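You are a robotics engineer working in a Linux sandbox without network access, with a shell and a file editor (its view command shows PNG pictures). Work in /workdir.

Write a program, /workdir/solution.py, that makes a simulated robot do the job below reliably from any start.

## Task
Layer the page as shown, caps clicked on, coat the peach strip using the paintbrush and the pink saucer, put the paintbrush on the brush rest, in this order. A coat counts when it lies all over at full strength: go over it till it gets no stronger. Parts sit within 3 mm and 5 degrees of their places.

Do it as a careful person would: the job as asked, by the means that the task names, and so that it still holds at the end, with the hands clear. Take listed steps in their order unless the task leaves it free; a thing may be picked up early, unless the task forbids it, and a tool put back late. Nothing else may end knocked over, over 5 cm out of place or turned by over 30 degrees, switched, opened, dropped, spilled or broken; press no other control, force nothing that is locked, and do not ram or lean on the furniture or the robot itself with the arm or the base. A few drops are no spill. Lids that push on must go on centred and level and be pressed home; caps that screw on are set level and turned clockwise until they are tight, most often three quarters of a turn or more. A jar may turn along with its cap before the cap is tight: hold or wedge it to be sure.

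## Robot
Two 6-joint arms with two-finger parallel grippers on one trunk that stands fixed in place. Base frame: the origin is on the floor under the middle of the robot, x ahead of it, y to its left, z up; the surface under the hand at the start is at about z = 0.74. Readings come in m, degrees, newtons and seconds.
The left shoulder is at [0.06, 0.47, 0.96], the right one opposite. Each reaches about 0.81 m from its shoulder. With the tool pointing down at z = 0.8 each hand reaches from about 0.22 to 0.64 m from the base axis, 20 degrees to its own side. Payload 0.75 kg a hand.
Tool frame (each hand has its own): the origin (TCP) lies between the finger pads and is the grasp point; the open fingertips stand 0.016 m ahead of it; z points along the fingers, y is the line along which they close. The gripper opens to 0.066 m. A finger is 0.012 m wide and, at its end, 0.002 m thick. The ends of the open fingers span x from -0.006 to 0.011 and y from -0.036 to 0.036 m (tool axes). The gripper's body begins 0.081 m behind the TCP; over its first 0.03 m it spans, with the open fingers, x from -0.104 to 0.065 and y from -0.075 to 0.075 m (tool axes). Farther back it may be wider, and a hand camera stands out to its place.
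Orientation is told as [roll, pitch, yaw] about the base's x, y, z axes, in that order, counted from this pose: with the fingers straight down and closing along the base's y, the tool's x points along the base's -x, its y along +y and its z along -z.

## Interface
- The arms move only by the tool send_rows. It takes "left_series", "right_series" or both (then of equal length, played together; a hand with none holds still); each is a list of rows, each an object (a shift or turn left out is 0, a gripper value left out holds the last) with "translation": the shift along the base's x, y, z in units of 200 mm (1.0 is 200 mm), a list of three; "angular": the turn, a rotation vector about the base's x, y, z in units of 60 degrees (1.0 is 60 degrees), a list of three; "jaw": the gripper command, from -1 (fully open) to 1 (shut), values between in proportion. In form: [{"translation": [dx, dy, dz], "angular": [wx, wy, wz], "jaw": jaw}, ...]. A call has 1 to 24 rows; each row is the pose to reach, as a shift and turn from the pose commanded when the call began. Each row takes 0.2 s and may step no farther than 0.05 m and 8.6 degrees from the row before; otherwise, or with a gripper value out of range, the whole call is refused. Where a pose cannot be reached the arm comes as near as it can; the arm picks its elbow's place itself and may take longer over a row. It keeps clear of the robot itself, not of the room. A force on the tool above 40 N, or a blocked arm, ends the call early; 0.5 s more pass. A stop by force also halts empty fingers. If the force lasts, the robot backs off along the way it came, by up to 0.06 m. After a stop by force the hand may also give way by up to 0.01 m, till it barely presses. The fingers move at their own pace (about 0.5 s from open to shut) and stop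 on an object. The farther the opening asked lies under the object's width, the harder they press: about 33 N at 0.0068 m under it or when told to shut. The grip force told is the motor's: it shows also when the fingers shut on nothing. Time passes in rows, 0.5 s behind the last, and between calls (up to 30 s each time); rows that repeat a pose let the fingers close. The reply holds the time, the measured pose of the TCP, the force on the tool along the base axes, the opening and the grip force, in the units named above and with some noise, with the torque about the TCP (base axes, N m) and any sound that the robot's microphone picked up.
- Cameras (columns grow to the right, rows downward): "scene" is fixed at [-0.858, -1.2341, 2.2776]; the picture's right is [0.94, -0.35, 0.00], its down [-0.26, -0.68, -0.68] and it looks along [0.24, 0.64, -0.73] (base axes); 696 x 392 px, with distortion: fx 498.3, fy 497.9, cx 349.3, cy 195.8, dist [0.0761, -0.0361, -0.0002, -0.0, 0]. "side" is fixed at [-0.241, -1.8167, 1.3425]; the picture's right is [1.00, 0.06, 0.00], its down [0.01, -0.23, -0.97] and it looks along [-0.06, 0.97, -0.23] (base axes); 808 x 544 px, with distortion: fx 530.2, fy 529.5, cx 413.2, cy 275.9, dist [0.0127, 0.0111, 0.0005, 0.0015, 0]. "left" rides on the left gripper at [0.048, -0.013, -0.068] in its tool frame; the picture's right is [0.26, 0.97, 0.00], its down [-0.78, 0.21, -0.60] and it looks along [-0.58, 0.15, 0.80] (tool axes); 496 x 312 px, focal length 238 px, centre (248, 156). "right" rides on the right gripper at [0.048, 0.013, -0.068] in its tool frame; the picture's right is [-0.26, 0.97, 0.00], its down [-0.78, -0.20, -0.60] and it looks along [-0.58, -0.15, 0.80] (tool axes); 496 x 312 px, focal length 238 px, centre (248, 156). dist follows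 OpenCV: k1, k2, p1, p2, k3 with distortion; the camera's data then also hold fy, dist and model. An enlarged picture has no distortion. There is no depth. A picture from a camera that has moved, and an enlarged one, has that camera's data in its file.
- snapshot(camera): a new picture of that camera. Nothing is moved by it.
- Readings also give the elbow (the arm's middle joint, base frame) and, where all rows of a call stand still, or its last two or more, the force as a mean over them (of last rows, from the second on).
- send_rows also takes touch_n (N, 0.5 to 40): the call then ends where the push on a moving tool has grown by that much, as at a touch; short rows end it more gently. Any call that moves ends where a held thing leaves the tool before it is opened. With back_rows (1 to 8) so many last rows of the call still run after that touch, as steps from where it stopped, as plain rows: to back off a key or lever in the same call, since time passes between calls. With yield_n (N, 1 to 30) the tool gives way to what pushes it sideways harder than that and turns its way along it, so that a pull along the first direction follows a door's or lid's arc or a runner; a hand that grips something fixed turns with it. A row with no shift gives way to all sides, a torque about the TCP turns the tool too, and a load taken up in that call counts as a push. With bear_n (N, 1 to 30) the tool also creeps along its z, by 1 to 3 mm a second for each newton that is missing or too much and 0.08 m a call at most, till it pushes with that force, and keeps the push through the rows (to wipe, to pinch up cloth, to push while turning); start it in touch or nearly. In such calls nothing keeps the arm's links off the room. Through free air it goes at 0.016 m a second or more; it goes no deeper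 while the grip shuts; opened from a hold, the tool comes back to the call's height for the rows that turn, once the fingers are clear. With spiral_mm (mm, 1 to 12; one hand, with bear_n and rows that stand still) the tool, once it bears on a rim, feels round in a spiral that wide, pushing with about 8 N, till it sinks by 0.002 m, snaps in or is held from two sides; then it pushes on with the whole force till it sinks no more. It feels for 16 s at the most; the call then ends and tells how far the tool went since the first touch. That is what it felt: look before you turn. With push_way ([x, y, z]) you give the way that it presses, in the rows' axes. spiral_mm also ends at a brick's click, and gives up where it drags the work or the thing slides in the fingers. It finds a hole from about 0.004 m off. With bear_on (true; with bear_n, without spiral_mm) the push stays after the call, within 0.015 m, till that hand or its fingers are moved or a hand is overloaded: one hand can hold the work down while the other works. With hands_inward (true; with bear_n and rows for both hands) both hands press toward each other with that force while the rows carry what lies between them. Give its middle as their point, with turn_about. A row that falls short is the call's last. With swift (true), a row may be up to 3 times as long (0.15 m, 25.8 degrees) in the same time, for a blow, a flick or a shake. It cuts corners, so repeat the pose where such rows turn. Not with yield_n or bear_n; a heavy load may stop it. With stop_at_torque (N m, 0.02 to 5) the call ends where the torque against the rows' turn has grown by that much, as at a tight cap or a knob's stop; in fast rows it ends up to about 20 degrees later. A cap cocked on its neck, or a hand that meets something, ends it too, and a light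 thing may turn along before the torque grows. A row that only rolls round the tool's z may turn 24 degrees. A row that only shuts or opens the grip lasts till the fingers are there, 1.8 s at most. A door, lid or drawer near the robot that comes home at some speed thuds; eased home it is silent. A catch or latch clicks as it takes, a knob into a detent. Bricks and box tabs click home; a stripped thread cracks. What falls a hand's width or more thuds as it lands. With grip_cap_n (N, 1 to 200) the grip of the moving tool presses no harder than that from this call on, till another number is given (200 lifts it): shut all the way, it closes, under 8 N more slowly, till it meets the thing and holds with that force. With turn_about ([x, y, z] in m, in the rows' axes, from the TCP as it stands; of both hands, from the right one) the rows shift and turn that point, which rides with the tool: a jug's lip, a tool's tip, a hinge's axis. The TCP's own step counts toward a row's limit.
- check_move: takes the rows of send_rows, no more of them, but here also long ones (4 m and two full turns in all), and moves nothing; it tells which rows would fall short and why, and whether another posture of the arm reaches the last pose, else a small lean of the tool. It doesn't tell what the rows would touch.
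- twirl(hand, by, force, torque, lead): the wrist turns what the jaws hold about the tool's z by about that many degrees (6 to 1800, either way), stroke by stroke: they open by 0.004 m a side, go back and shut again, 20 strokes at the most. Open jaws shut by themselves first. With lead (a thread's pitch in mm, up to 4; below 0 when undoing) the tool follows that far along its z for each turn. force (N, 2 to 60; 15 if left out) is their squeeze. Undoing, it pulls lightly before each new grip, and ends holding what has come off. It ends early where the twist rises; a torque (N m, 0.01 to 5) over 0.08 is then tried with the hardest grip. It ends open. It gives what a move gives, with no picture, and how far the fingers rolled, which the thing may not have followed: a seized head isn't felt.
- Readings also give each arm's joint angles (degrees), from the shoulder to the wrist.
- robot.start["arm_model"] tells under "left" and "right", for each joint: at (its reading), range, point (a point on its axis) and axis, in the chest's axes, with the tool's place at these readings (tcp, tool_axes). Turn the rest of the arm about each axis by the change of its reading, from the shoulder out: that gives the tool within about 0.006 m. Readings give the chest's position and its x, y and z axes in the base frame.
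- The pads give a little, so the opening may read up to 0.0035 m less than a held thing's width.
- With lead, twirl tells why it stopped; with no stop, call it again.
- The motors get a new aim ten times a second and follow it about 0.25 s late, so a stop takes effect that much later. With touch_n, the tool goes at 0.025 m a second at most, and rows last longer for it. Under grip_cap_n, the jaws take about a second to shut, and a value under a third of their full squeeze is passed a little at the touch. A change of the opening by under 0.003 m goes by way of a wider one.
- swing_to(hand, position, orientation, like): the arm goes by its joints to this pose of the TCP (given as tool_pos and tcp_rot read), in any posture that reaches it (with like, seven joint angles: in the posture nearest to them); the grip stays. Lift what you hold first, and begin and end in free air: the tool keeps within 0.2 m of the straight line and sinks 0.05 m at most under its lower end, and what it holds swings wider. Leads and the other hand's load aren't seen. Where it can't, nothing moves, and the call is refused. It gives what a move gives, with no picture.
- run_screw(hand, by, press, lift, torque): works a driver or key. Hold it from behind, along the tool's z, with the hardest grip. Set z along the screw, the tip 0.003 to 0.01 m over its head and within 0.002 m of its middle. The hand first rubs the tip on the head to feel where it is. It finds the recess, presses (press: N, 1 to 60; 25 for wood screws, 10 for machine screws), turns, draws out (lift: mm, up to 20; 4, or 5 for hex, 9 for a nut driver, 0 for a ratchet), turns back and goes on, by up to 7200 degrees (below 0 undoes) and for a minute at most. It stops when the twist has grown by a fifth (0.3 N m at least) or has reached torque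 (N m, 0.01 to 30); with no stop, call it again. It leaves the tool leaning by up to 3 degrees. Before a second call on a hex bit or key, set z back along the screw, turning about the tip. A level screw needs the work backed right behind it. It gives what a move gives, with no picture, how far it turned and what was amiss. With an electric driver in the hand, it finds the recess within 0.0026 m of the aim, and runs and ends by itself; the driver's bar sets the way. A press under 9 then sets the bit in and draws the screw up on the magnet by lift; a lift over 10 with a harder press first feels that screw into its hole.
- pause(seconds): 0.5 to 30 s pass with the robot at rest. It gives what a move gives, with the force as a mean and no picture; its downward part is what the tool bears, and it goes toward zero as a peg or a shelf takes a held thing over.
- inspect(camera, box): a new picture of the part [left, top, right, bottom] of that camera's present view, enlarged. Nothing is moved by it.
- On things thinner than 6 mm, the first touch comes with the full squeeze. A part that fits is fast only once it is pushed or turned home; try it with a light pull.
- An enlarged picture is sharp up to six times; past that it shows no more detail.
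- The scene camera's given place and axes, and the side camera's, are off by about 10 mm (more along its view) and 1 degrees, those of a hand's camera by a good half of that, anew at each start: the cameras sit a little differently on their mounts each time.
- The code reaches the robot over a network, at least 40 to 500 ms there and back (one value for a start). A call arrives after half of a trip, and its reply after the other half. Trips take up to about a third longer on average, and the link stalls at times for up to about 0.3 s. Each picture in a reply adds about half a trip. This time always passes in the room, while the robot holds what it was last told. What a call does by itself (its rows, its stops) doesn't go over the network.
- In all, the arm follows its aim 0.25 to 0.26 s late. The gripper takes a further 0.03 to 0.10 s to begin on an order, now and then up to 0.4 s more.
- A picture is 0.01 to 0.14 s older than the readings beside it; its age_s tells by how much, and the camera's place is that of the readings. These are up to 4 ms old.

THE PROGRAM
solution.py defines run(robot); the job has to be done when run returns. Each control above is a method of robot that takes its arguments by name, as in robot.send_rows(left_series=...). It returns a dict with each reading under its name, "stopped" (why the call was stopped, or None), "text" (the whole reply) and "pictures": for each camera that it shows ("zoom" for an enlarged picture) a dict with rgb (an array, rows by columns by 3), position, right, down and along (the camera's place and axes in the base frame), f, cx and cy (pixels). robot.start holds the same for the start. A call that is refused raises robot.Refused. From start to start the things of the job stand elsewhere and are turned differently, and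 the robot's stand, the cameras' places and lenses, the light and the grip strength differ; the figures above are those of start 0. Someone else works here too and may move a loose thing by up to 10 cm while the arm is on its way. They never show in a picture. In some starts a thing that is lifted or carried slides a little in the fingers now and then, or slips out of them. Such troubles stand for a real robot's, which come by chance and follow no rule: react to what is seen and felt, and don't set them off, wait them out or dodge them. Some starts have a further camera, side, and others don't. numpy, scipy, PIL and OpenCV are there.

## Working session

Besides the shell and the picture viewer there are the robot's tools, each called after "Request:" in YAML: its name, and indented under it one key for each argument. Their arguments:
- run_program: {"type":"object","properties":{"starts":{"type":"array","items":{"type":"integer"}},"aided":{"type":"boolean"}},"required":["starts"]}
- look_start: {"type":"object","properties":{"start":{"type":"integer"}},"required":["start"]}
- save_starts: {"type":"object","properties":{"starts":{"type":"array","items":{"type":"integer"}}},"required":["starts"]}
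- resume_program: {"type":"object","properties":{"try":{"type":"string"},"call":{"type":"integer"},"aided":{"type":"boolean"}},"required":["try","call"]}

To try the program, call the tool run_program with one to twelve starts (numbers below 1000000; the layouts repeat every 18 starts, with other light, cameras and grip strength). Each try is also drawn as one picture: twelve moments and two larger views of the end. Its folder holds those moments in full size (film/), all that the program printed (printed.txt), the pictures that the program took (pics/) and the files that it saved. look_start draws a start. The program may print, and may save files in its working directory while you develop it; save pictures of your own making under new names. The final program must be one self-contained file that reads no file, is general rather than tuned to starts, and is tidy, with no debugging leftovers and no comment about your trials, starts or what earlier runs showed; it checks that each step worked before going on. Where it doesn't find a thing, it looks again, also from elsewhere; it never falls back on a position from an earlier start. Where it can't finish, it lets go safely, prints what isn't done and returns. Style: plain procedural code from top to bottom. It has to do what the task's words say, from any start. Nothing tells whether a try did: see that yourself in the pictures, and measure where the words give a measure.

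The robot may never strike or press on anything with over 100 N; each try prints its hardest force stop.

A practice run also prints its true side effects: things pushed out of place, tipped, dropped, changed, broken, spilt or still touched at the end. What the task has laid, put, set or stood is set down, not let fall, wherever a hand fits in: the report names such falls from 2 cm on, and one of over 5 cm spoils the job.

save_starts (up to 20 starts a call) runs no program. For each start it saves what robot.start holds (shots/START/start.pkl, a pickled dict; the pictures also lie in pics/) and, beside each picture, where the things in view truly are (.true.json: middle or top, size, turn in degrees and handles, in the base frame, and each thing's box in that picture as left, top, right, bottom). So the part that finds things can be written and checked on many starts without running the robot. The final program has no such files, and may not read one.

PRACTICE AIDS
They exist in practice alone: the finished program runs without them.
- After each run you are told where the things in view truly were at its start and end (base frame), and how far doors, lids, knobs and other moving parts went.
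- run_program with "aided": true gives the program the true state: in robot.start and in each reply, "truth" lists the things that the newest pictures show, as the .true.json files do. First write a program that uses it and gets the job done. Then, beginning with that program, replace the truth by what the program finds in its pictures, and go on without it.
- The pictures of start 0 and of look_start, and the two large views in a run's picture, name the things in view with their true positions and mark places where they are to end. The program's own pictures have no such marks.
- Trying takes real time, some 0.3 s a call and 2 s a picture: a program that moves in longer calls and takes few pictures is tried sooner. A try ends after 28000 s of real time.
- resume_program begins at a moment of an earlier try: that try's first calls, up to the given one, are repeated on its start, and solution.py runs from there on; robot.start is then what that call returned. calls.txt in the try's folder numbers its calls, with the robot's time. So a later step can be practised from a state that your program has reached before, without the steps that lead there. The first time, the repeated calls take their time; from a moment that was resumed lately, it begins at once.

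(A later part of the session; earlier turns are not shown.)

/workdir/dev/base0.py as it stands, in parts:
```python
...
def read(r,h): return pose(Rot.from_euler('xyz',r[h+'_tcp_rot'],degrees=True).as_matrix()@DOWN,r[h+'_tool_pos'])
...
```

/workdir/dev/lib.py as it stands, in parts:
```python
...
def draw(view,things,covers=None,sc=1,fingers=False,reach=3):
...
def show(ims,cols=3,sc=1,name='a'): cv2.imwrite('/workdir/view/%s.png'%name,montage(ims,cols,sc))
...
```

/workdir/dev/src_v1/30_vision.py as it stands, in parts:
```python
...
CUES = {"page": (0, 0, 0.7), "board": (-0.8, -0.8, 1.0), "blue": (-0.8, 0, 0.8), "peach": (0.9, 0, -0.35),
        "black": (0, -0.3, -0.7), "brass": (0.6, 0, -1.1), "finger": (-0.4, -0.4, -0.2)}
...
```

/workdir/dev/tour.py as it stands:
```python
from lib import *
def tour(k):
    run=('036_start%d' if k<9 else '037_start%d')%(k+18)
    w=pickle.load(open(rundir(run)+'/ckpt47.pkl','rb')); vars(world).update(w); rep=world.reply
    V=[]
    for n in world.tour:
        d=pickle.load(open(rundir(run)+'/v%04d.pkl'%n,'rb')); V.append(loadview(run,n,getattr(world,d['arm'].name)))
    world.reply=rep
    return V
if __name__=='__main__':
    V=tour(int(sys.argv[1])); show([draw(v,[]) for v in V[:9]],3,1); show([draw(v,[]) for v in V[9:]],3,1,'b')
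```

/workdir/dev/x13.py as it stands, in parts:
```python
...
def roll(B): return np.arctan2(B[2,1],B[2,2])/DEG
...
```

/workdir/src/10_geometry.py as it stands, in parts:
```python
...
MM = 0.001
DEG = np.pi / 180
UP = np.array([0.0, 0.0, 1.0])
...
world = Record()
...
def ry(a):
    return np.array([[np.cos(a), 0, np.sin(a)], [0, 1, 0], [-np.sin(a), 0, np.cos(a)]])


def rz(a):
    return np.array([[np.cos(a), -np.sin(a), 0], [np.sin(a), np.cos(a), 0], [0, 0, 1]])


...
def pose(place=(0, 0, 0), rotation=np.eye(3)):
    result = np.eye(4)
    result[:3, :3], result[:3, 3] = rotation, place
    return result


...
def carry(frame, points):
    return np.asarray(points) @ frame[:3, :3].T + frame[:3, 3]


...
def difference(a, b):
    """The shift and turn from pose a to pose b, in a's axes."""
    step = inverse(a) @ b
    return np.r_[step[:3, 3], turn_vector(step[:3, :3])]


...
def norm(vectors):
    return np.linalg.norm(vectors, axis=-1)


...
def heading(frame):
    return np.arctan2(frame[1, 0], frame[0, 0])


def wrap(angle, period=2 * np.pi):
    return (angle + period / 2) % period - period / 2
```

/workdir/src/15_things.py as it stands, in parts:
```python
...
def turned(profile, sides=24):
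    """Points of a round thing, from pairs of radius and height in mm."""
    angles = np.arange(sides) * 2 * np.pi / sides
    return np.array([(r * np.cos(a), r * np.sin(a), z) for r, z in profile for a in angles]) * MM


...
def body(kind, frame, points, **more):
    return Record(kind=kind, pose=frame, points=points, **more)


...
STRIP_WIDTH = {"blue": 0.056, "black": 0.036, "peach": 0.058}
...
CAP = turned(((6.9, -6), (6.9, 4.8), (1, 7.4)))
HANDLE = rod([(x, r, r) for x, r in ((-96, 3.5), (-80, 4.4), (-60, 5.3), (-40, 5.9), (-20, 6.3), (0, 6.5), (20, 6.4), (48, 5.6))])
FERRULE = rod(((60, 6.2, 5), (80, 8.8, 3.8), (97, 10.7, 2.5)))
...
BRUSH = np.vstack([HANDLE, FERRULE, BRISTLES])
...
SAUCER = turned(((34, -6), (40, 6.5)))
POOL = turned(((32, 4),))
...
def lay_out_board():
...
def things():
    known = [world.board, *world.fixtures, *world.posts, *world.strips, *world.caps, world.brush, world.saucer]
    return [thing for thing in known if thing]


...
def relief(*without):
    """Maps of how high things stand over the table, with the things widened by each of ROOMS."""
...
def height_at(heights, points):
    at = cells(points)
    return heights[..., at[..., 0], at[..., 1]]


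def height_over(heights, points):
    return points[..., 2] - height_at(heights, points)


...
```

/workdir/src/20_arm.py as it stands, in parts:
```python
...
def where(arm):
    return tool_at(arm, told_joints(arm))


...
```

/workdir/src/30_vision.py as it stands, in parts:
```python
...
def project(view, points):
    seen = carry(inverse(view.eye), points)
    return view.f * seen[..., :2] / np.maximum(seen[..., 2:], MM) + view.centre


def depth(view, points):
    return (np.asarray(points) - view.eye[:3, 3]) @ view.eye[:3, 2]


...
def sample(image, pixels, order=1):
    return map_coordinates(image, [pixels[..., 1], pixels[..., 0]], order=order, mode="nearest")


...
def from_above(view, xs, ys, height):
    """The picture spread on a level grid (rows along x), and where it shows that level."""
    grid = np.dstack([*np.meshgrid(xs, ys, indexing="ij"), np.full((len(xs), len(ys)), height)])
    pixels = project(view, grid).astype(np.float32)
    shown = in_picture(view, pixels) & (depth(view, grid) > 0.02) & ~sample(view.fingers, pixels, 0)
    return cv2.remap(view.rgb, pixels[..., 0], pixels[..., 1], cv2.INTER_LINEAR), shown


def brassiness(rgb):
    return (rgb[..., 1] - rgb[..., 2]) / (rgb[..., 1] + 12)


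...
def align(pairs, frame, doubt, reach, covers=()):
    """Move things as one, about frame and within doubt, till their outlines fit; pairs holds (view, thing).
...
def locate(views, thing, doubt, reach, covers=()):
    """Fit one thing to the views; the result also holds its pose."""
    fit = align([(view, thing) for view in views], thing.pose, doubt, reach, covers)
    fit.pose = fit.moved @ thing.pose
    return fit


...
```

View /workdir/start0/pics/000_scene.png

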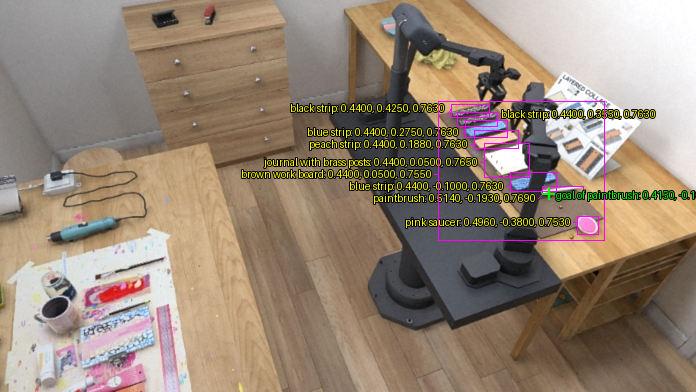

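```bash
cd /workdir/dev; python3 tour.py 13; cat t11.py t12.py t16.py; cat truthb.py; python3 -c "
import pickle
d=pickle.load(open('truth18.pkl','rb'))
for t in d[0][0]: print({k:v for k,v in t.items() if k not in ('box',)})
"
```

```text
from tour import *
ims=[]
def ortho(V,xs,ys,z):
    acc=np.zeros((len(xs),len(ys),3)); best=np.zeros((len(xs),len(ys)))
    grid=np.dstack([*np.meshgrid(xs,ys,indexing='ij'),np.full((len(xs),len(ys)),z)])
    for v in V:
        top,sh=from_above(v,xs,ys,z); r=v.eye[:3,3]-grid; w=sh*(r[...,2]/norm(r))**4/norm(r)
        m=w>best; acc[m]=top[m]; best[m]=w[m]
    return acc
if __name__=='__main__':
  for k in range(18):
    V=tour(k); xs=np.arange(-.35,.45,.004); ys=np.arange(-.7,.6,.004)
    im=ortho(V,xs,ys,0)[::-1,::-1,::-1].clip(0,255).astype(np.uint8).copy()
    for x in (.2,.3,-.2,-.3): cv2.line(im,(0,int((.45-x)/.004)),(len(ys),int((.45-x)/.004)),(0,255,0),1)
    cv2.putText(im,str(k),(3,14),0,.5,(0,255,255),1); ims.append(im)
  show(ims,5,1)
from t11 import *
V=tour(15)
xs=np.arange(-.16,.16,.0005); ys=np.arange(-.3,.12,.0005)
def grid(im,xs,ys,st=.02):
    c=xs[1]-xs[0]
    for x in np.arange(np.ceil(xs[0]/st),xs[-1]/st)*st:
        r=int((xs[-1]-x)/c); cv2.line(im,(0,r),(8,r),(0,255,0),1); cv2.putText(im,'%d'%round(x*1e3),(10,r+4),0,.35,(0,255,0),1)
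    for y in np.arange(np.ceil(ys[0]/st),ys[-1]/st)*st:
        r=int((ys[-1]-y)/c); cv2.line(im,(r,0),(r,8),(0,255,0),1); cv2.putText(im,'%d'%round(y*1e3),(r-12,20),0,.35,(0,255,0),1)
    return im
def medortho(V,xs,ys,z):
    st=np.array([np.where(s[...,None],t/np.median(t[s])*100 if s.any() else t,np.nan) for t,s in (from_above(v,xs,ys,z) for v in V)]); return np.nan_to_num(np.nanmedian(st,0))
if __name__=='__main__':
  ims=[]
  V=[v for k in (15,17,0) for v in tour(k)[:9]]
  for z in (.019,.033):
    ims.append(grid(medortho(V,xs,ys,z)[::-1,::-1,::-1].clip(0,255).astype(np.uint8).copy(),xs,ys))
  show(ims,2,1)
from lib import *
A=pickle.load(open('truth18.pkl','rb'))
def zooms():
    out=[]
    for s in (26,8,28,3,7,31):
        run='038_start%d'%s; C=[t for t in A[s%18][0] if t['name']=='post cap']
        for n in nums(run):
            v=loadview(run,n)
            if v.f>300:
                P=np.array([project(v,t['p']) for t in C]); i=norm(P-[248,156]).argmin()
                v.cap=C[i] if norm(P[i]-[248,156])<90 else None; v.s=s; out.append(v)
    return out
if __name__=='__main__':
    Z=zooms(); ims=[]
    Z.sort(key=lambda v:-(v.cap['tilt'] if v.cap else 200))
    for v in Z[:96]:
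        c=project(v,v.cap['p']) if v.cap else np.array([248,156])
        im=cv2.getRectSubPix(v.rgb[...,::-1].clip(0,255).astype(np.uint8),(120,120),tuple(map(float,c)))
        cv2.putText(im,'%d/%d %s'%(v.s,v.n,v.cap['tilt'] if v.cap else '-'),(2,10),0,.35,(0,255,0),1); ims.append(im)
    print(len(Z)); show(ims,12,1)
from tour import *
import lay
def truth_things(k):
    run=('036_start%d' if k<9 else '037_start%d')%(k+18); T=lay.layout(k)
    for n in nums(run):
        for t in pickle.load(open(rundir(run)+'/v%04d.pkl'%n,'rb'))['truth'] or []:
            c=t.get('centre') or t.get('top')
            if not any(u['name']==t['name'] and norm(np.array(u.get('centre') or u.get('top'))-c)<.005 for u in T): T.append(t)
    J=np.array([t['centre'] for t in T if 'journal' in t['name']][0]); J[2]=.74
    for t in T: t['p']=np.array(t.get('centre') or t.get('top'))-J
    return T,J
if __name__=='__main__':
    A={k:truth_things(k) for k in range(18)}; pickle.dump(A,open('truth18.pkl','wb'))
    for k,(T,J) in A.items(): print(k,[(tuple((t['p']*1e3).round().astype(int).tolist()),t['tilt']) for t in T if t['name']=='post cap' and t['tilt']>3],sum(t['name']=='post cap' for t in T))
    print([t for t in A[0][0] if t['name'] in('paintbrush','pink saucer','paintbrush bristles')], [t for t in A[0][0] if t['name']=='post cap'][-1])
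{'name': 'blue strip', 'centre': [0.44, 0.275, 0.763], 'size': [0.056, 0.2, 0.004], 'yaw': -90.0, 'tilt': 0, 'foot_top_z': [0.761, 0.765], 'p': array([0.   , 0.225, 0.023])}
{'name': 'blue strip', 'centre': [0.44, -0.1, 0.763], 'size': [0.056, 0.2, 0.004], 'yaw': -90.0, 'tilt': 0, 'foot_top_z': [0.761, 0.765], 'p': array([ 0.   , -0.15 ,  0.023])}
{'name': 'black strip', 'centre': [0.44, 0.355, 0.763], 'size': [0.036, 0.2, 0.004], 'yaw': -90.0, 'tilt': 0, 'foot_top_z': [0.761, 0.765], 'p': array([0.   , 0.305, 0.023])}
{'name': 'black strip', 'centre': [0.44, 0.425, 0.763], 'size': [0.036, 0.2, 0.004], 'yaw': -90.0, 'tilt': 0, 'foot_top_z': [0.761, 0.765], 'p': array([0.   , 0.375, 0.023])}
{'name': 'peach strip', 'centre': [0.44, 0.188, 0.763], 'size': [0.058, 0.2, 0.004], 'yaw': -90.0, 'tilt': 0, 'foot_top_z': [0.761, 0.765], 'p': array([0.   , 0.138, 0.023])}
{'name': 'post cap', 'centre': [0.461, -0.264, 0.755], 'size': [0.014, 0.014, 0.012], 'yaw': 53.0, 'tilt': 0, 'foot_top_z': [0.749, 0.761], 'p': array([ 0.021, -0.314,  0.015])}
{'name': 'post cap', 'centre': [0.576, -0.062, 0.755], 'size': [0.014, 0.014, 0.012], 'yaw': -141.0, 'tilt': 0, 'foot_top_z': [0.749, 0.761], 'p': array([ 0.136, -0.112,  0.015])}
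{'name': 'post cap', 'centre': [0.569, -0.196, 0.755], 'size': [0.014, 0.014, 0.012], 'yaw': -89.0, 'tilt': 0, 'foot_top_z': [0.749, 0.761], 'p': array([ 0.129, -0.246,  0.015])}
{'name': 'post cap', 'centre': [0.49, -0.226, 0.755], 'size': [0.014, 0.014, 0.012], 'yaw': -106.0, 'tilt': 0, 'foot_top_z': [0.749, 0.761], 'p': array([ 0.05 , -0.276,  0.015])}
{'name': 'post cap', 'centre': [0.407, -0.405, 0.746], 'size': [0.014, 0.014, 0.012], 'yaw': 103.0, 'tilt': 0, 'foot_top_z': [0.74, 0.752], 'p': array([-0.033, -0.455,  0.006])}
{'name': 'paintbrush', 'centre': [0.514, -0.192, 0.769], 'size': [0.192, 0.021, 0.013], 'yaw': 171.0, 'tilt': 3, 'foot_top_z': [0.757, 0.78], 'p': array([ 0.074, -0.242,  0.029])}
{'name': 'pink saucer', 'centre': [0.496, -0.38, 0.753], 'size': [0.08, 0.08, 0.013], 'yaw': 12.0, 'tilt': 14, 'foot_top_z': [0.736, 0.771], 'p': array([ 0.056, -0.43 ,  0.013])}
{'name': 'brush rest', 'top': [0.415, -0.185, 0.765], 'size': [0.04, 0.2], 'yaw': 90.0, 'p': array([-0.025, -0.235,  0.025])}
{'name': 'paintbrush bristles', 'centre': [0.41, -0.177, 0.773], 'moves': 'turns', 'axis': [-0.15, -0.99, 0.01], 'pivot': [0.419, -0.178, 0.773], 'now': 0.1, 'shut_open': [-45.0, 45.0], 'p': array([-0.03 , -0.227,  0.033])}
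{'name': 'journal with brass posts', 'centre': [0.44, 0.05, 0.765], 'size': [0.146, 0.21, 0.032], 'yaw': -90.0, 'tilt': 0, 'foot_top_z': [0.749, 0.781], 'p': array([0.   , 0.   , 0.025])}
{'name': 'brown work board', 'centre': [0.44, 0.05, 0.755], 'size': [0.84, 0.3, 0.03], 'yaw': -90.0, 'tilt': 0, 'foot_top_z': [0.74, 0.77], 'p': array([0.   , 0.   , 0.015])}
{'name': 'post cap', 'centre': [0.283, 0.088, 0.747], 'size': [0.014, 0.014, 0.012], 'yaw': 86.0, 'tilt': 89, 'foot_top_z': [0.739, 0.755], 'p': array([-0.157,  0.038,  0.007])}
```

View /workdir/view/a.png

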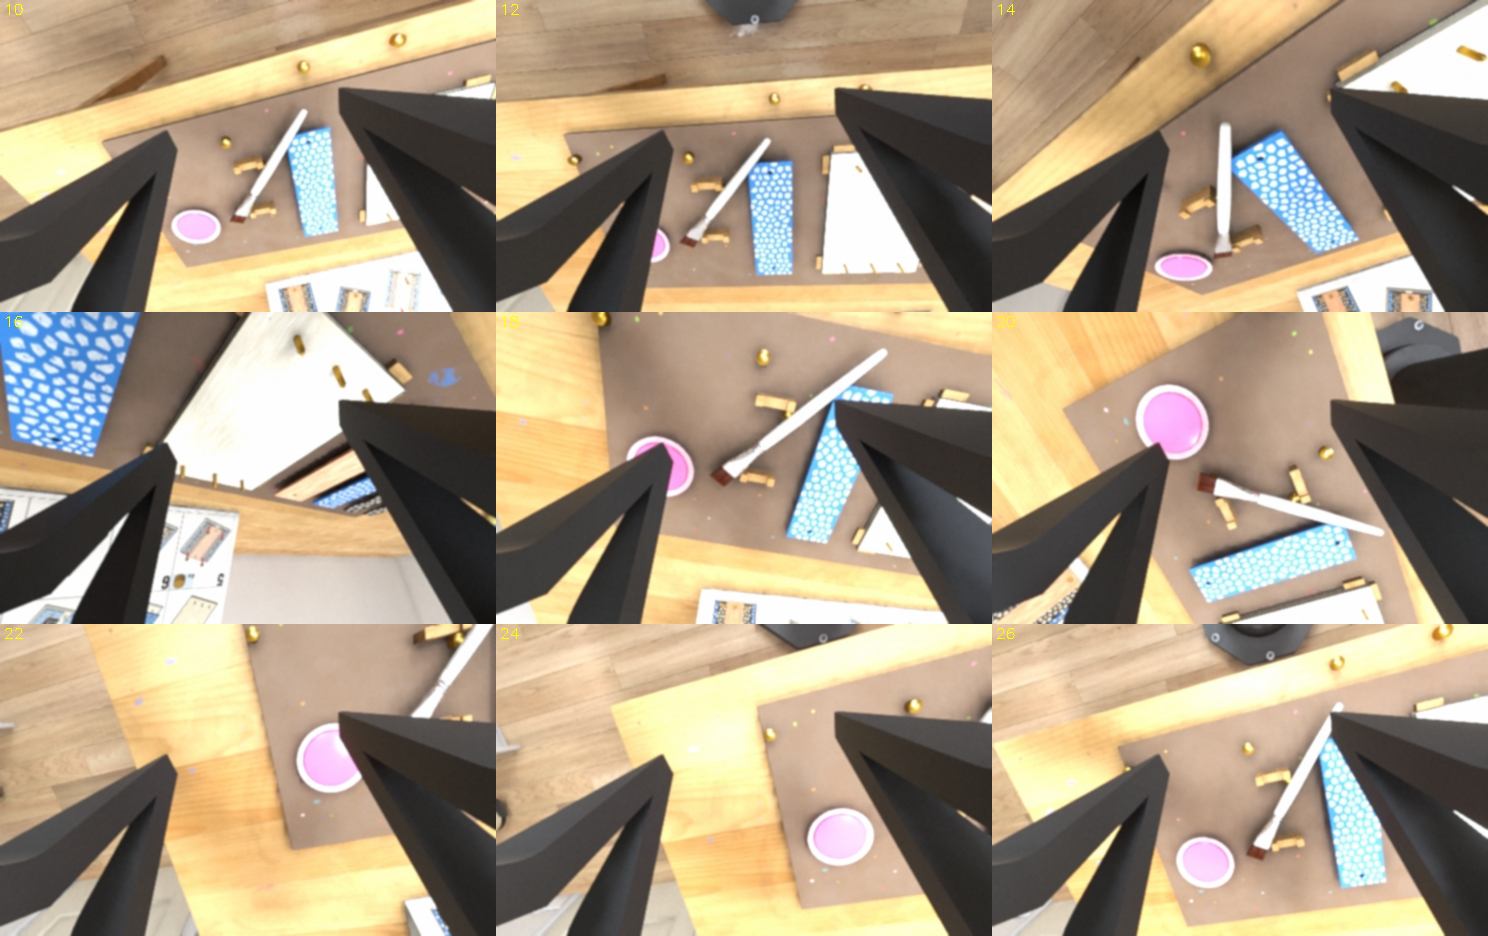

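```bash
cd /workdir/dev; python3 - <<'E'
import pickle,numpy as np
A=pickle.load(open('truth18.pkl','rb'))
for k,(T,J) in A.items():
    d={t['name']:t for t in T}; b=d['paintbrush']; h=d.get('paintbrush bristles')
    print(k,(b['p']*1e3).round(),b['yaw'],b['tilt'],np.round((np.array(b['foot_top_z'])-.74)*1e3), h and ((np.array(h['pivot'])-J)*1e3).round(), h and h['axis'], h and h['now'])
E
cat > /workdir/src/50_find.py <<'E'


# ---------------------------------------------------------------- finding things

def sight_line(view, pixel, heights, above):
    """Where the ray through this pixel first comes that near to the ground."""
    ray = view.eye[:3, :3] @ np.r_[(pixel - view.centre) / view.f, 1]
    points = view.eye[:3, 3] + np.arange(0.03, 0.6, 0.001)[:, None] * ray / norm(ray)
    low = np.flatnonzero(height_over(heights, points) < above)
    return points[low[0]] if len(low) else None


def on_table(place):
    return (-0.24 < place[..., 0]) & (place[..., 0] < 0.26) & (-0.63 < place[..., 1]) & (place[..., 1] < 0.6)


def brass_spots(view):
    """Places in this view where there may be a loose cap."""
    heights = relief(world.brush, world.saucer, *world.caps, *world.posts, *world.fixtures[1:])[0]
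    brass = brassiness(view.rgb)
    around = cv2.medianBlur((brass.clip(0, 1) * 255).astype(np.uint8), 41) / 255
    mask = cv2.morphologyEx(np.uint8((brass > 0.42) & (brass > around + 0.1) & ~view.fingers), cv2.MORPH_CLOSE, np.ones((5, 5)))
    _, _, stats, middles = cv2.connectedComponentsWithStats(mask)
    spots = []
    for (_, _, wide, high, area), middle in zip(stats[1:], middles[1:]):
        place = sight_line(view, middle, heights, 6.5 * MM)
        if place is not None and on_table(place) and min(norm(p.pose[:2, 3] - place[:2]) for p in world.posts) > 0.011:
            size = view.f * 0.014 / depth(view, place)
            if size > 8 and area > 0.15 * size ** 2 and max(wide, high) < 3 * size:
                spots.append(place)
    return spots


def face_shades(view, frame, height, radii):
    """The brightness of a cap's face on rings of these radii."""
    pixels = project(view, carry(frame, turned([(r, height) for r in radii])))
    return np.log(sample(view.rgb[..., 1], pixels) + 10).reshape(len(radii), -1)


def fit_cap(view, place):
    """The cap near that place, be it upright, lying or upside down; None if there is none."""
    ground = height_at(relief(world.brush, world.saucer, *world.caps, *world.posts)[0], place)
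    covers = [thing for thing in things() if thing.kind in ("board", "block", *STRIP_WIDTH)]
    ray = (place - view.eye[:3, 3]) / norm(place - view.eye[:3, 3])
    attitudes = [(np.eye(3), 6, 0.5), (ry(np.pi), 6, 0.5)] + [(rz(a * DEG) @ ry(np.pi / 2), 7, 15) for a in range(0, 360, 30)]
    best, best_score = None, -np.inf
    for rotation, height, turning in attitudes:
        middle = place + ray * (ground + height * MM - place[2]) / ray[2]
        cap = body("cap", pose(middle, rotation), CAP)
        fit = align([(view, cap)], pose(middle), np.r_[4 * MM, 4 * MM, 0.7 * MM, DEG, DEG, turning * DEG], 13, covers)
        cap.pose, cap.share = fit.moved @ cap.pose, fit.share * (fit.count > 15)
        facing = ray @ cap.pose[:3, 2]
        face = -6 if facing > 0 else 4.8
        rim = np.mean(np.ptp(face_shades(view, cap.pose, face, (6.1, 7, 7.9)), axis=0) > 0.08)
        flat = face_shades(view, cap.pose, face, (4.7, 5.4))
        inner = face_shades(view, cap.pose, face, (2.4, 3, 3.3, 3.6))
        hole = np.mean(flat.min(0) - inner.min(0) > 0.1 + 2 * np.ptp(flat, axis=0))
        score = cap.share + 0.15 * rim + np.clip(1.5 * facing, -0.5, 0.5) * (hole - 0.35) - 0.35 * np.clip(-1.5 * facing, 0, 0.5)
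        if score > best_score and (rotation[2, 2] > -0.5 or hole > 0.5):
            best, best_score = cap, score
    return best if best.share > 0.45 else None


def likely_poses(views, kind, length, width, height, count=4):
    """Where a level bar of that size and kind stands out best in the views."""
    cell, half = 0.002, 340
    xs = ys = cell * np.arange(-half, half)
    rows = abs(xs) < 0.3
    total, weight = np.zeros((2, len(xs), len(ys)), np.float32)
    for view in views:
        top, shown = from_above(view, xs[rows], ys, height)
        near = shown / (((xs[rows, None] - view.eye[0, 3]) ** 2 + (ys - view.eye[1, 3]) ** 2 + 0.02) ** 3).astype(np.float32)
        total[rows] += near * (top @ np.float32(CUES[kind]))
        weight[rows] += near
    image = np.where(weight > 0, total / (weight + 1e-9), total.sum() / (weight.sum() + 1e-9)).astype(np.float32)
    long, wide, found = round(length / cell), round(width / cell), []
    for yaw in np.arange(0, np.pi, 4 * DEG) if length > width else [0]:
        to_board = cv2.getRotationMatrix2D((half, half), yaw / DEG, 1)
        level = cv2.warpAffine(image, to_board, image.shape, flags=cv2.WARP_INVERSE_MAP | cv2.INTER_LINEAR, borderMode=cv2.BORDER_REPLICATE)
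        sides, ends = cv2.blur(level, (3, long)), cv2.blur(level, (wide, 3))
        sides = np.maximum(np.roll(sides, wide // 2 + 4, 1), np.roll(sides, -(wide // 2) - 4, 1))
        ends = np.maximum(np.roll(ends, long // 2 + 4, 0), np.roll(ends, -(long // 2) - 4, 0))
        score = cv2.blur(level, (wide, long)) - 0.8 * sides - 0.2 * ends
        for _ in range(count):
            _, best, _, (column, row) = cv2.minMaxLoc(score)
            cv2.circle(score, (column, row), 15, -np.inf, -1)
            found.append((best, pose(rz(yaw) @ [xs[row], ys[column], height], rz(yaw))))
    poses = []
    for _, frame in sorted(found, key=lambda pair: -pair[0]):
        if on_table(frame[:3, 3]) and all(norm(frame[:3, 3] - other[:3, 3]) > 0.03 for other in poses):
            poses.append(frame)
    return poses[:count]
E
cat > t20.py <<'E'
from tour import *
A=pickle.load(open('truth18.pkl','rb'))
def tb(k):
    T,J=A[k]; d={t['name']:t for t in T}; b=d['paintbrush']; h=d['paintbrush bristles']
    c=b['p']; p=np.array(h['pivot'])-J; x=(p-c)/norm(p-c); y=np.array(h['axis'],float); y-=x*(x@y); y/=norm(y)
    if np.cross(x,y)[2]<0: y=-y
    return pose(c,np.array([x,y,np.cross(x,y)]).T)
def ts(k): return [t for t in A[k][0] if t['name']=='pink saucer'][0]
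if __name__=='__main__':
  for k in range(18):
    V=tour(k); lay_out_board(); B=tb(k); t0=time.time()
    P=likely_poses(V[:9],'handle',.19,.012,.024)
    print(k,'%.2f'%(time.time()-t0),'B',[(round(norm(p[:2,3]-B[:2,3])*1e3),round(wrap(heading(p)-heading(B),np.pi)/DEG)) for p in P],
     'S',[round(norm(p[:2,3]-ts(k)['p'][:2])*1e3) for p in likely_poses(V[:9],'paint',.056,.056,.018,2)],
     *[[(int(p[0,3]*1e3),int(p[1,3]*1e3),round(heading(p)/DEG)) for p in likely_poses(V,kind,.2,STRIP_WIDTH[kind],.025,2)] for kind in STRIP_WIDTH])
E
python3 t20.py; cat t17.py | head -3
```

```text
0 [  74. -242.   29.] 171.0 3 [17. 40.] [ -21. -228.   33.] [-0.15, -0.99, 0.01] 0.1
1 [ -23. -235.   30.] 0.0 1 [23. 38.] [  73. -235.   31.] [0.0, 1.0, 0.0] 0.1
2 [ -89. -204.   24.] -145.0 9 [ 3. 44.] [-167. -259.   10.] [0.57, -0.82, 0.05] 0.1
3 [ -23. -237.   16.] -36.0 1 [ 8. 23.] [  55. -294.   14.] [0.59, 0.81, 0.0] 0.1
4 [ -23. -235.   30.] 0.0 1 [23. 38.] [  73. -235.   31.] [0.0, 1.0, 0.0] 0.1
5 [  83. -245.   16.] -141.0 1 [ 8. 23.] [   8. -305.   14.] [0.62, -0.78, 0.0] 0.1
6 [ -41. -259.   21.] 94.0 6 [ 5. 37.] [ -48. -163.   30.] [-1.0, -0.06, -0.01] 0.1
7 [  67. -237.   28.] -178.0 3 [17. 40.] [ -29. -241.   34.] [0.04, -1.0, 0.0] 0.1
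8 [  69. -227.   24.] 2.0 8 [ 4. 44.] [ 164. -224.   11.] [-0.03, 1.0, 0.0] 0.1
9 [  40. -197.   28.] -91.0 9 [ 6. 49.] [  37. -292.   13.] [1.0, -0.02, 0.0] -1.2
10 [ -23. -235.   30.] 0.0 1 [23. 38.] [  73. -235.   31.] [0.0, 1.0, 0.0] 0.1
11 [ -23. -235.   30.] 0.0 1 [23. 38.] [  73. -235.   31.] [0.0, 1.0, 0.0] 0.1
12 [-113. -250.   21.] 50.0 14 [ 1. 41.] [ -51. -176.   32.] [-0.76, 0.61, 0.22] 0.1
13 [ -58. -210.   28.] -38.0 8 [17. 39.] [  18. -270.   25.] [0.61, 0.78, -0.13] -0.3
14 [ -23. -235.   30.] 0.0 1 [23. 38.] [  73. -235.   31.] [0.0, 1.0, 0.0] 0.1
15 [  37. -204.   27.] -88.0 8 [ 6. 47.] [  40. -299.   13.] [1.0, 0.03, 0.01] -1.4
16 [  84. -242.   21.] 125.0 9 [ 4. 39.] [  28. -163.   31.] [-0.82, -0.57, -0.12] 0.1
17 [-126. -266.   16.] 102.0 1 [ 8. 23.] [-146. -172.   14.] [-0.98, -0.2, 0.0] 0.1
0 0.34 B [(1, 0), (49, 0), (31, 0), (61, 0)] S [2, 30] [(0, -150, 0), (0, 224, 0)] [(0, 92, 0), (0, -98, 0)] [(0, 138, 0), (32, 138, 0)]
1 0.34 B [(1, 0), (37, 0), (33, 4), (69, 0)] S [1, 31] [(0, -150, 0), (0, 224, 0)] [(0, 92, 0), (4, -98, 0)] [(0, 138, 0), (-32, 138, 0)]
2 0.34 B [(37, 5), (2, 1), (562, 5), (58, -3)] S [0, 30] [(0, 224, 0), (0, -150, 0)] [(0, 90, 0), (-4, -98, 0)] [(0, 138, 0), (-30, 136, 0)]
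3 0.33 B [(3, 0), (33, 0), (29, 0), (63, 0)] S [1, 29] [(0, 224, 0), (0, -150, 0)] [(0, 92, 0), (-4, -98, 0)] [(0, 138, 0), (-30, 136, 0)]
4 0.31 B [(1, 0), (35, 0), (33, 4), (67, 0)] S [0, 32] [(0, 224, 0), (0, -150, 0)] [(-6, -98, 0), (0, 92, 0)] [(0, 138, 0), (32, 138, 0)]
5 0.31 B [(2, 1), (34, 1), (32, 1), (553, 5)] S [1, 30] [(0, 226, 0), (0, -150, 0)] [(0, 92, 0), (-30, 90, 0)] [(0, 138, 0), (32, 138, 0)]
6 0.34 B [(2, -2), (51, -2), (35, -2), (68, 6)] S [0, 32] [(0, 224, 0), (0, -150, 0)] [(0, 92, 0), (4, -98, 0)] [(0, 138, 0), (32, 138, 0)]
7 0.32 B [(3, 2), (32, 2), (64, 2), (47, -2)] S [15, 33] [(0, 224, 0), (0, -150, 0)] [(0, 90, 0), (-30, 92, 0)] [(0, 138, 0), (32, 138, 0)]
8 0.34 B [(3, -2), (29, -2), (35, -2), (59, -2)] S [1, 29] [(0, -150, 0), (0, 224, 0)] [(0, 90, 0), (46, -200, 0)] [(0, 138, 0), (-30, 136, 0)]
9 0.32 B [(6, 0), (27, 0), (433, -56), (228, 4)] S [1, 31] [(0, 226, 0), (0, -150, 0)] [(0, 90, 0), (0, -98, 0)] [(0, 138, 0), (32, 138, 0)]
10 0.34 B [(3, 0), (43, 0), (35, 0), (73, 0)] S [2, 31] [(0, 226, 0), (0, -150, 0)] [(0, 92, 0), (-30, 90, 0)] [(0, 138, 0), (32, 138, 0)]
11 0.36 B [(1, 0), (31, 0), (33, 0), (63, 0)] S [1, 32] [(0, -150, 0), (0, 224, 0)] [(-2, -98, 0), (0, 90, 0)] [(0, 138, 0), (32, 138, 0)]
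12 0.32 B [(13, -2), (46, 2), (19, -2), (501, -22)] S [1, 31] [(0, 226, 0), (0, -150, 0)] [(0, 92, 0), (0, -98, 0)] [(0, 138, 0), (32, 138, 0)]
13 0.32 B [(1, 2), (32, -2), (29, 2), (63, -2)] S [2, 29] [(0, 224, 0), (-2, -150, 0)] [(0, 90, 0), (0, -96, 0)] [(0, 138, 0), (32, 138, 0)]
14 0.34 B [(1, 0), (41, 0), (31, 4), (73, 0)] S [1, 30] [(0, 226, 0), (0, -150, 0)] [(0, 90, 0), (-4, -98, 0)] [(0, 138, 0), (32, 138, 0)]
15 0.35 B [(3, 0), (390, -40), (188, -76), (214, -80)] S [0, 30] [(0, 224, 0), (0, -150, 0)] [(0, 90, 0), (0, -98, 0)] [(0, 138, 0), (32, 138, 0)]
16 0.43 B [(2, -1), (46, -1), (48, -1), (154, 35)] S [1, 30] [(0, 226, 0), (-2, -150, 0)] [(0, 92, 0), (0, -98, 0)] [(0, 138, 0), (32, 138, 0)]
17 0.37 B [(2, -2), (32, -2), (52, -2), (62, -2)] S [0, 32] [(0, 224, 0), (0, -150, 0)] [(0, 92, 0), (0, -98, 0)] [(0, 138, 0), (-32, 138, 0)]
from t16 import *
Z=zooms(); lay_out_board(); Z.sort(key=lambda v:-(v.cap['tilt'] if v.cap else 200)); ims=[]
def tilt(c): return np.arccos(np.clip(c.pose[2,2],-1,1))/DEG
```

```bash
cd /workdir/dev; python3 - <<'E'
from tour import *
ims=[]
for k in (13,4,9):
    V=tour(k); ims+=[draw(v,[]) for v in (V[10],V[11])]
    xs=np.arange(-.08,.08,.001)
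    for v in V[10:12]:
        out=[]
        for y,z in ((.305,.025),(.375,.025),(.34,.009),(.41,.009),(.138,.025),(.225,.025)):
            t,s=from_above(v,xs,y+np.arange(-.005,.005,.001),z); out.append((t[s].mean(0).round(),t[s].std(0).round()) if s.any() else None)
        print(k,out)
show([ims[0],ims[2],ims[4],ims[1],ims[3],ims[5]],3,1)
E
```

```text
13 [(array([160., 156., 152.], dtype=float32), array([47., 48., 46.], dtype=float32)), (array([154., 149., 142.], dtype=float32), array([43., 43., 40.], dtype=float32)), (array([123., 102.,  86.], dtype=float32), array([4., 4., 3.], dtype=float32)), (array([140., 116.,  97.], dtype=float32), array([4., 3., 2.], dtype=float32)), (array([243., 238., 211.], dtype=float32), array([1., 3., 6.], dtype=float32)), (array([162., 207., 243.], dtype=float32), array([34., 22.,  8.], dtype=float32))]
13 [(array([140., 135., 125.], dtype=float32), array([33., 33., 30.], dtype=float32)), (array([143., 138., 128.], dtype=float32), array([26., 26., 24.], dtype=float32)), (array([126., 121., 113.], dtype=float32), array([46., 45., 41.], dtype=float32)), (array([143., 138., 128.], dtype=float32), array([30., 30., 28.], dtype=float32)), (array([217., 176., 142.], dtype=float32), array([ 7., 10.,  9.], dtype=float32)), (array([126., 161., 202.], dtype=float32), array([30., 23., 15.], dtype=float32))]
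4 [(array([152., 155., 154.], dtype=float32), array([52., 53., 51.], dtype=float32)), (array([149., 151., 147.], dtype=float32), array([48., 49., 46.], dtype=float32)), (array([119., 104.,  90.], dtype=float32), array([4., 3., 3.], dtype=float32)), (array([134., 116.,  99.], dtype=float32), array([4., 3., 2.], dtype=float32)), (array([249., 239., 206.], dtype=float32), array([2., 6., 8.], dtype=float32)), (array([150., 204., 244.], dtype=float32), array([39., 27.,  7.], dtype=float32))]
4 [(array([140., 140., 133.], dtype=float32), array([35., 36., 33.], dtype=float32)), (array([142., 143., 134.], dtype=float32), array([28., 28., 27.], dtype=float32)), (array([128., 129., 123.], dtype=float32), array([48., 49., 45.], dtype=float32)), (array([142., 142., 134.], dtype=float32), array([32., 33., 30.], dtype=float32)), (array([217., 180., 147.], dtype=float32), array([8., 9., 9.], dtype=float32)), (array([123., 166., 214.], dtype=float32), array([32., 25., 17.], dtype=float32))]
9 [(array([138., 130., 125.], dtype=float32), array([50., 48., 45.], dtype=float32)), (array([129., 120., 114.], dtype=float32), array([42., 40., 37.], dtype=float32)), (array([100.,  81.,  71.], dtype=float32), array([4., 3., 3.], dtype=float32)), (array([108.,  87.,  76.], dtype=float32), array([5., 3., 2.], dtype=float32)), None, (array([132., 170., 219.], dtype=float32), array([38., 27., 16.], dtype=float32))]
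9 [(array([139., 131., 125.], dtype=float32), array([35., 34., 32.], dtype=float32)), (array([141., 132., 126.], dtype=float32), array([28., 28., 26.], dtype=float32)), (array([134., 125., 121.], dtype=float32), array([47., 46., 42.], dtype=float32)), (array([138., 129., 124.], dtype=float32), array([32., 31., 29.], dtype=float32)), (array([207., 163., 134.], dtype=float32), array([ 8., 10., 10.], dtype=float32)), (array([120., 152., 196.], dtype=float32), array([31., 24., 16.], dtype=float32))]
```

View /workdir/view/a.png

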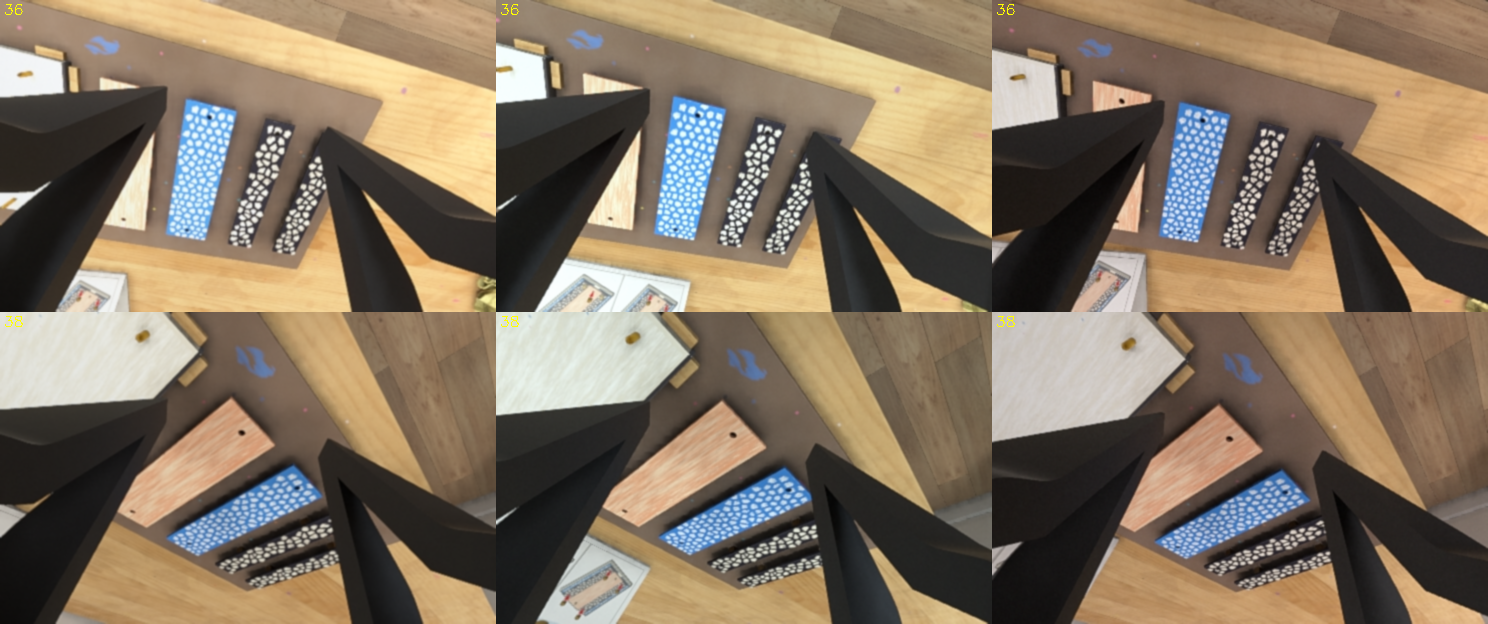

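```bash
cd /workdir/dev; python3 - <<'E'
import re
p='/workdir/src/50_find.py'; s=open(p).read()
s=s.replace("total[rows] += near * (top @ np.float32(CUES[kind]))","total[rows] += near * cv2.morphologyEx(top @ np.float32(CUES[kind]), cv2.MORPH_CLOSE, np.ones((5, 5) if kind == \"black\" else (1, 1)))")
s+='''

def fit_brush(views, frame, doubt, reach):
    """The brush near that pose, with the share of its outline that is seen there."""
    parts = (body("handle", frame, HANDLE), body("ferrule", frame, FERRULE))
    fit = align([(view, part) for view in views for part in parts], frame, doubt, reach, world.fixtures)
    return body("brush", fit.moved @ frame, BRUSH, share=fit.share, count=fit.count)


def find_brush(views):
    doubt = np.r_[12 * MM, 5 * MM, 8 * MM, 5 * DEG, 8 * DEG, 4 * DEG]
    fits = [fit_brush(views, frame @ pose(rotation=rz(way)), doubt, 9)
            for frame in likely_poses(views, "handle", 0.19, 0.012, 0.024, 3) for way in (0, np.pi)]
    return sorted(fits, key=lambda brush: -brush.count)


def find_saucer(views):
    doubt = np.r_[8 * MM, 8 * MM, 5 * MM, 8 * DEG, 8 * DEG, 0.1 * DEG]
    fit = locate(views, body("paint", likely_poses(views, "paint", 0.056, 0.056, 0.018, 1)[0] @ pose(-4 * MM * UP), POOL), doubt, 13)
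    return body("saucer", fit.pose, SAUCER, share=fit.share, count=fit.count)
'''
open(p,'w').write(s)
E
cat > t21.py <<'E'
from t20 import *
for k in range(18):
    V=tour(k); lay_out_board(); B=tb(k); t0=time.time()
    F=find_brush(V[:9]); b=F[0]; o=[f for f in F if abs(wrap(heading(f.pose)-heading(b.pose)))>1]; s=find_saucer(V[:9]); t=ts(k)
    print(k,'%.1f'%(time.time()-t0),six(difference(B,b.pose)).round(1),b.count,'%.2f'%b.share,o[0].count,'| S',((s.pose[:3,3]-t['p'])*1e3).round(1),round(np.arccos(s.pose[2,2])/DEG),t['tilt'],s.count,'%.2f'%s.share,[(int(p[0,3]*1e3),int(p[1,3]*1e3),round(heading(p)/DEG)) for p in likely_poses(V[9:],'black',.2,.036,.025,3)])
E
python3 t21.py
```

```text
0 1.3 [-1.1  0.5  0.4  1.8 -0.4 -0.4] 295 0.87 223 | S [-0.1  1.3  0.7] 9 14 104 0.85 [(0, 92, 0), (0, 180, 0), (-32, 92, 0)]
1 1.3 [-0.1  0.1  0.7  1.6 -0.2  0.1] 290 0.84 168 | S [-0.5  1.3  0.7] 4 0 146 0.70 [(0, 92, 0), (-32, 92, 0), (0, -96, 0)]
2 1.2 [-0.2 -0.2 -0.  -0.8 -0.2  0.2] 326 0.69 215 | S [-0.6  0.6  0.7] 5 0 151 0.73 [(-2, 92, 0), (-34, 92, 0), (0, -96, 0)]
3 1.3 [-0.2  0.   0.5 -0.6 -0.8 -0. ] 375 0.89 259 | S [-2.1  0.7  1.4] 4 0 182 0.92 [(-4, 92, 0), (-10, 180, 0), (-36, 92, 0)]
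4 1.3 [-0.4  0.2  1.3 -2.9 -0.   0. ] 320 0.87 201 | S [-1.7  0.5  0.9] 4 0 150 0.89 [(0, 92, 0), (-4, -95, 176), (-32, 92, 0)]
5 1.3 [-0.6  0.9  0.4  3.6 -0.8 -0.1] 345 0.81 237 | S [-0.9  1.2  1. ] 8 12 92 0.70 [(0, 92, 0), (-2, 180, 0), (-32, 92, 0)]
6 1.3 [-1.5  0.1  0.7 -2.  -0.8 -0.5] 208 0.85 129 | S [-1.7  0.5  1.1] 4 0 143 0.86 [(0, 92, 0), (0, -96, 0), (0, 180, 0)]
7 1.3 [-1.8  0.8  0.3  3.8 -0.  -0.3] 223 0.76 188 | S [-0.8 -0.9 -0.6] 5 0 114 0.62 [(0, 92, 0), (-32, 92, 0), (-2, 180, 0)]
8 1.2 [-0.5 -0.2  0.6 -0.5  0.1 -0.1] 300 0.77 219 | S [-1.3  1.1  0.7] 4 0 170 0.77 [(0, 92, 0), (0, 180, 0), (-32, 92, 0)]
9 1.2 [-0.6 -0.5  0.4 -1.4 -0.3  0.6] 437 0.76 307 | S [-1.3  0.3  1.1] 5 0 178 0.77 [(0, 92, 0), (0, 180, 0), (-32, 92, 0)]
10 1.2 [-0.9 -0.3  0.6  0.8 -0.4  0.1] 324 0.83 231 | S [-0.7  0.2  1.7] 7 0 78 0.80 [(0, 92, 0), (0, 180, 0), (-32, 92, 0)]
11 1.2 [-0.4 -0.   1.2 -0.4 -0.1 -0. ] 286 0.88 181 | S [ 0.9 -0.1 -1.5] 4 0 106 0.65 [(0, 92, 0), (-10, -97, 176), (0, 180, 0)]
12 1.2 [-0.3 -0.2  0.1 -5.4 -0.6 -0.1] 373 0.90 283 | S [-1.4  0.4  0.4] 4 0 152 0.78 [(0, 92, 0), (0, 180, 0), (-32, 92, 0)]
13 1.2 [-0.9 -0.4  1.9  4.5  0.1  0.4] 485 0.90 331 | S [-1.3  0.6  0.1] 4 0 148 0.69 [(0, 92, 0), (-12, -97, 176), (2, 180, 0)]
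14 1.3 [-0.7  0.4  1.6  0.  -0.1  0.1] 371 0.91 239 | S [-0.9  1.1  1. ] 4 0 150 0.69 [(0, 92, 0), (-32, 92, 0), (0, 180, 0)]
15 1.2 [-0.8  0.7  0.4 -0.6 -0.3 -0. ] 368 0.73 276 | S [ 1.3  0.6 -1.3] 6 0 140 0.72 [(0, 92, 0), (0, 180, 0), (-32, 92, 0)]
16 1.3 [-0.6  0.1  2.4  7.6 -1.   0.6] 325 0.80 235 | S [-0.5  0.8 -0.5] 7 10 119 0.77 [(0, 92, 0), (-8, 180, 0), (-32, 92, 0)]
17 1.2 [-3.1  0.3 -1.  -1.2 -1.9 -0.3] 318 0.83 227 | S [ 0.2  1.2 -0.6] 5 0 123 0.70 [(0, 92, 0), (-32, 92, 0), (0, 180, 0)]
```

```bash
cd /workdir/dev; python3 - <<'E'
p='/workdir/src/50_find.py'; s=open(p).read()
s=s.replace("""        total[rows] += near * cv2.morphologyEx(top @ np.float32(CUES[kind]), cv2.MORPH_CLOSE, np.ones((5, 5) if kind == \"black\" else (1, 1)))
""","""        top = top @ np.float32(CUES[kind])
        total[rows] += near * (abs(top - cv2.medianBlur(top, 5)) if kind == "black" else top)
""")
open(p,'w').write(s)
E
cat > t22.py <<'E'
from t20 import *
for k in range(0,18,2):
    V=tour(k); lay_out_board()
    print(k,[[(int(p[0,3]*1e3),int(p[1,3]*1e3),round(heading(p)/DEG)) for p in likely_poses(W,'black',.2,.036,.025,3)] for W in (V,V[9:12])])
E
python3 t22.py; sed -i 's/abs(top - cv2.medianBlur(top, 5)) if kind/abs(top - cv2.blur(top, (7, 7))) if kind/' ../src/50_find.py; python3 t22.py
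```

```text
0 [[(4, 306, 0), (-26, 304, 0), (34, 304, 0)], [(4, 306, 0), (-26, 304, 0), (34, 304, 0)]]
2 [[(4, 306, 0), (4, 376, 0), (-26, 304, 0)], [(4, 306, 0), (4, 376, 0), (-26, 304, 0)]]
4 [[(4, 304, 0), (2, 376, 0), (-26, 306, 0)], [(4, 306, 0), (-26, 304, 0), (36, 304, 0)]]
6 [[(4, 306, 0), (4, 376, 0), (-26, 304, 0)], [(4, 306, 0), (4, 376, 0), (-26, 304, 0)]]
8 [[(2, 306, 0), (-28, 304, 0), (34, 376, 0)], [(4, 306, 0), (-26, 308, 0), (34, 376, 0)]]
10 [[(2, 306, 0), (-28, 304, 0), (2, 376, 0)], [(2, 306, 0), (-28, 304, 0), (2, 376, 0)]]
12 [[(4, 306, 0), (-26, 308, 0), (2, 376, 0)], [(4, 306, 0), (-26, 308, 0), (36, 306, 0)]]
14 [[(4, 306, 0), (-26, 308, 0), (4, 378, 0)], [(4, 306, 0), (-26, 308, 0), (4, 378, 0)]]
16 [[(4, 306, 0), (4, 376, 0), (-26, 308, 0)], [(4, 306, 0), (4, 376, 0), (-26, 308, 0)]]
0 [[(2, 304, 0), (-28, 306, 0), (0, 376, 0)], [(2, 304, 0), (-28, 306, 0), (36, 304, 0)]]
2 [[(2, 304, 0), (0, 374, 0), (34, 374, 0)], [(2, 304, 0), (0, 374, 0), (34, 374, 0)]]
4 [[(2, 304, 0), (2, 374, 0), (-28, 306, 0)], [(2, 304, 0), (-28, 306, 0), (0, 374, 0)]]
6 [[(2, 304, 0), (2, 374, 0), (-28, 306, 0)], [(2, 304, 0), (2, 374, 0), (-28, 306, 0)]]
8 [[(4, 304, 0), (-26, 306, 0), (8, 374, 0)], [(2, 306, 0), (8, 374, 0), (-28, 304, 0)]]
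10 [[(2, 304, 0), (-28, 306, 0), (0, 374, 0)], [(2, 304, 0), (-28, 306, 0), (0, 374, 0)]]
12 [[(2, 306, 0), (-28, 304, 0), (2, 376, 0)], [(2, 306, 0), (-28, 304, 0), (2, 376, 0)]]
14 [[(2, 306, 0), (2, 376, 0), (-28, 304, 0)], [(2, 306, 0), (2, 376, 0), (-30, 306, 0)]]
16 [[(2, 306, 0), (4, 376, 0), (-28, 304, 0)], [(2, 306, 0), (4, 376, 0), (-28, 304, 0)]]
```

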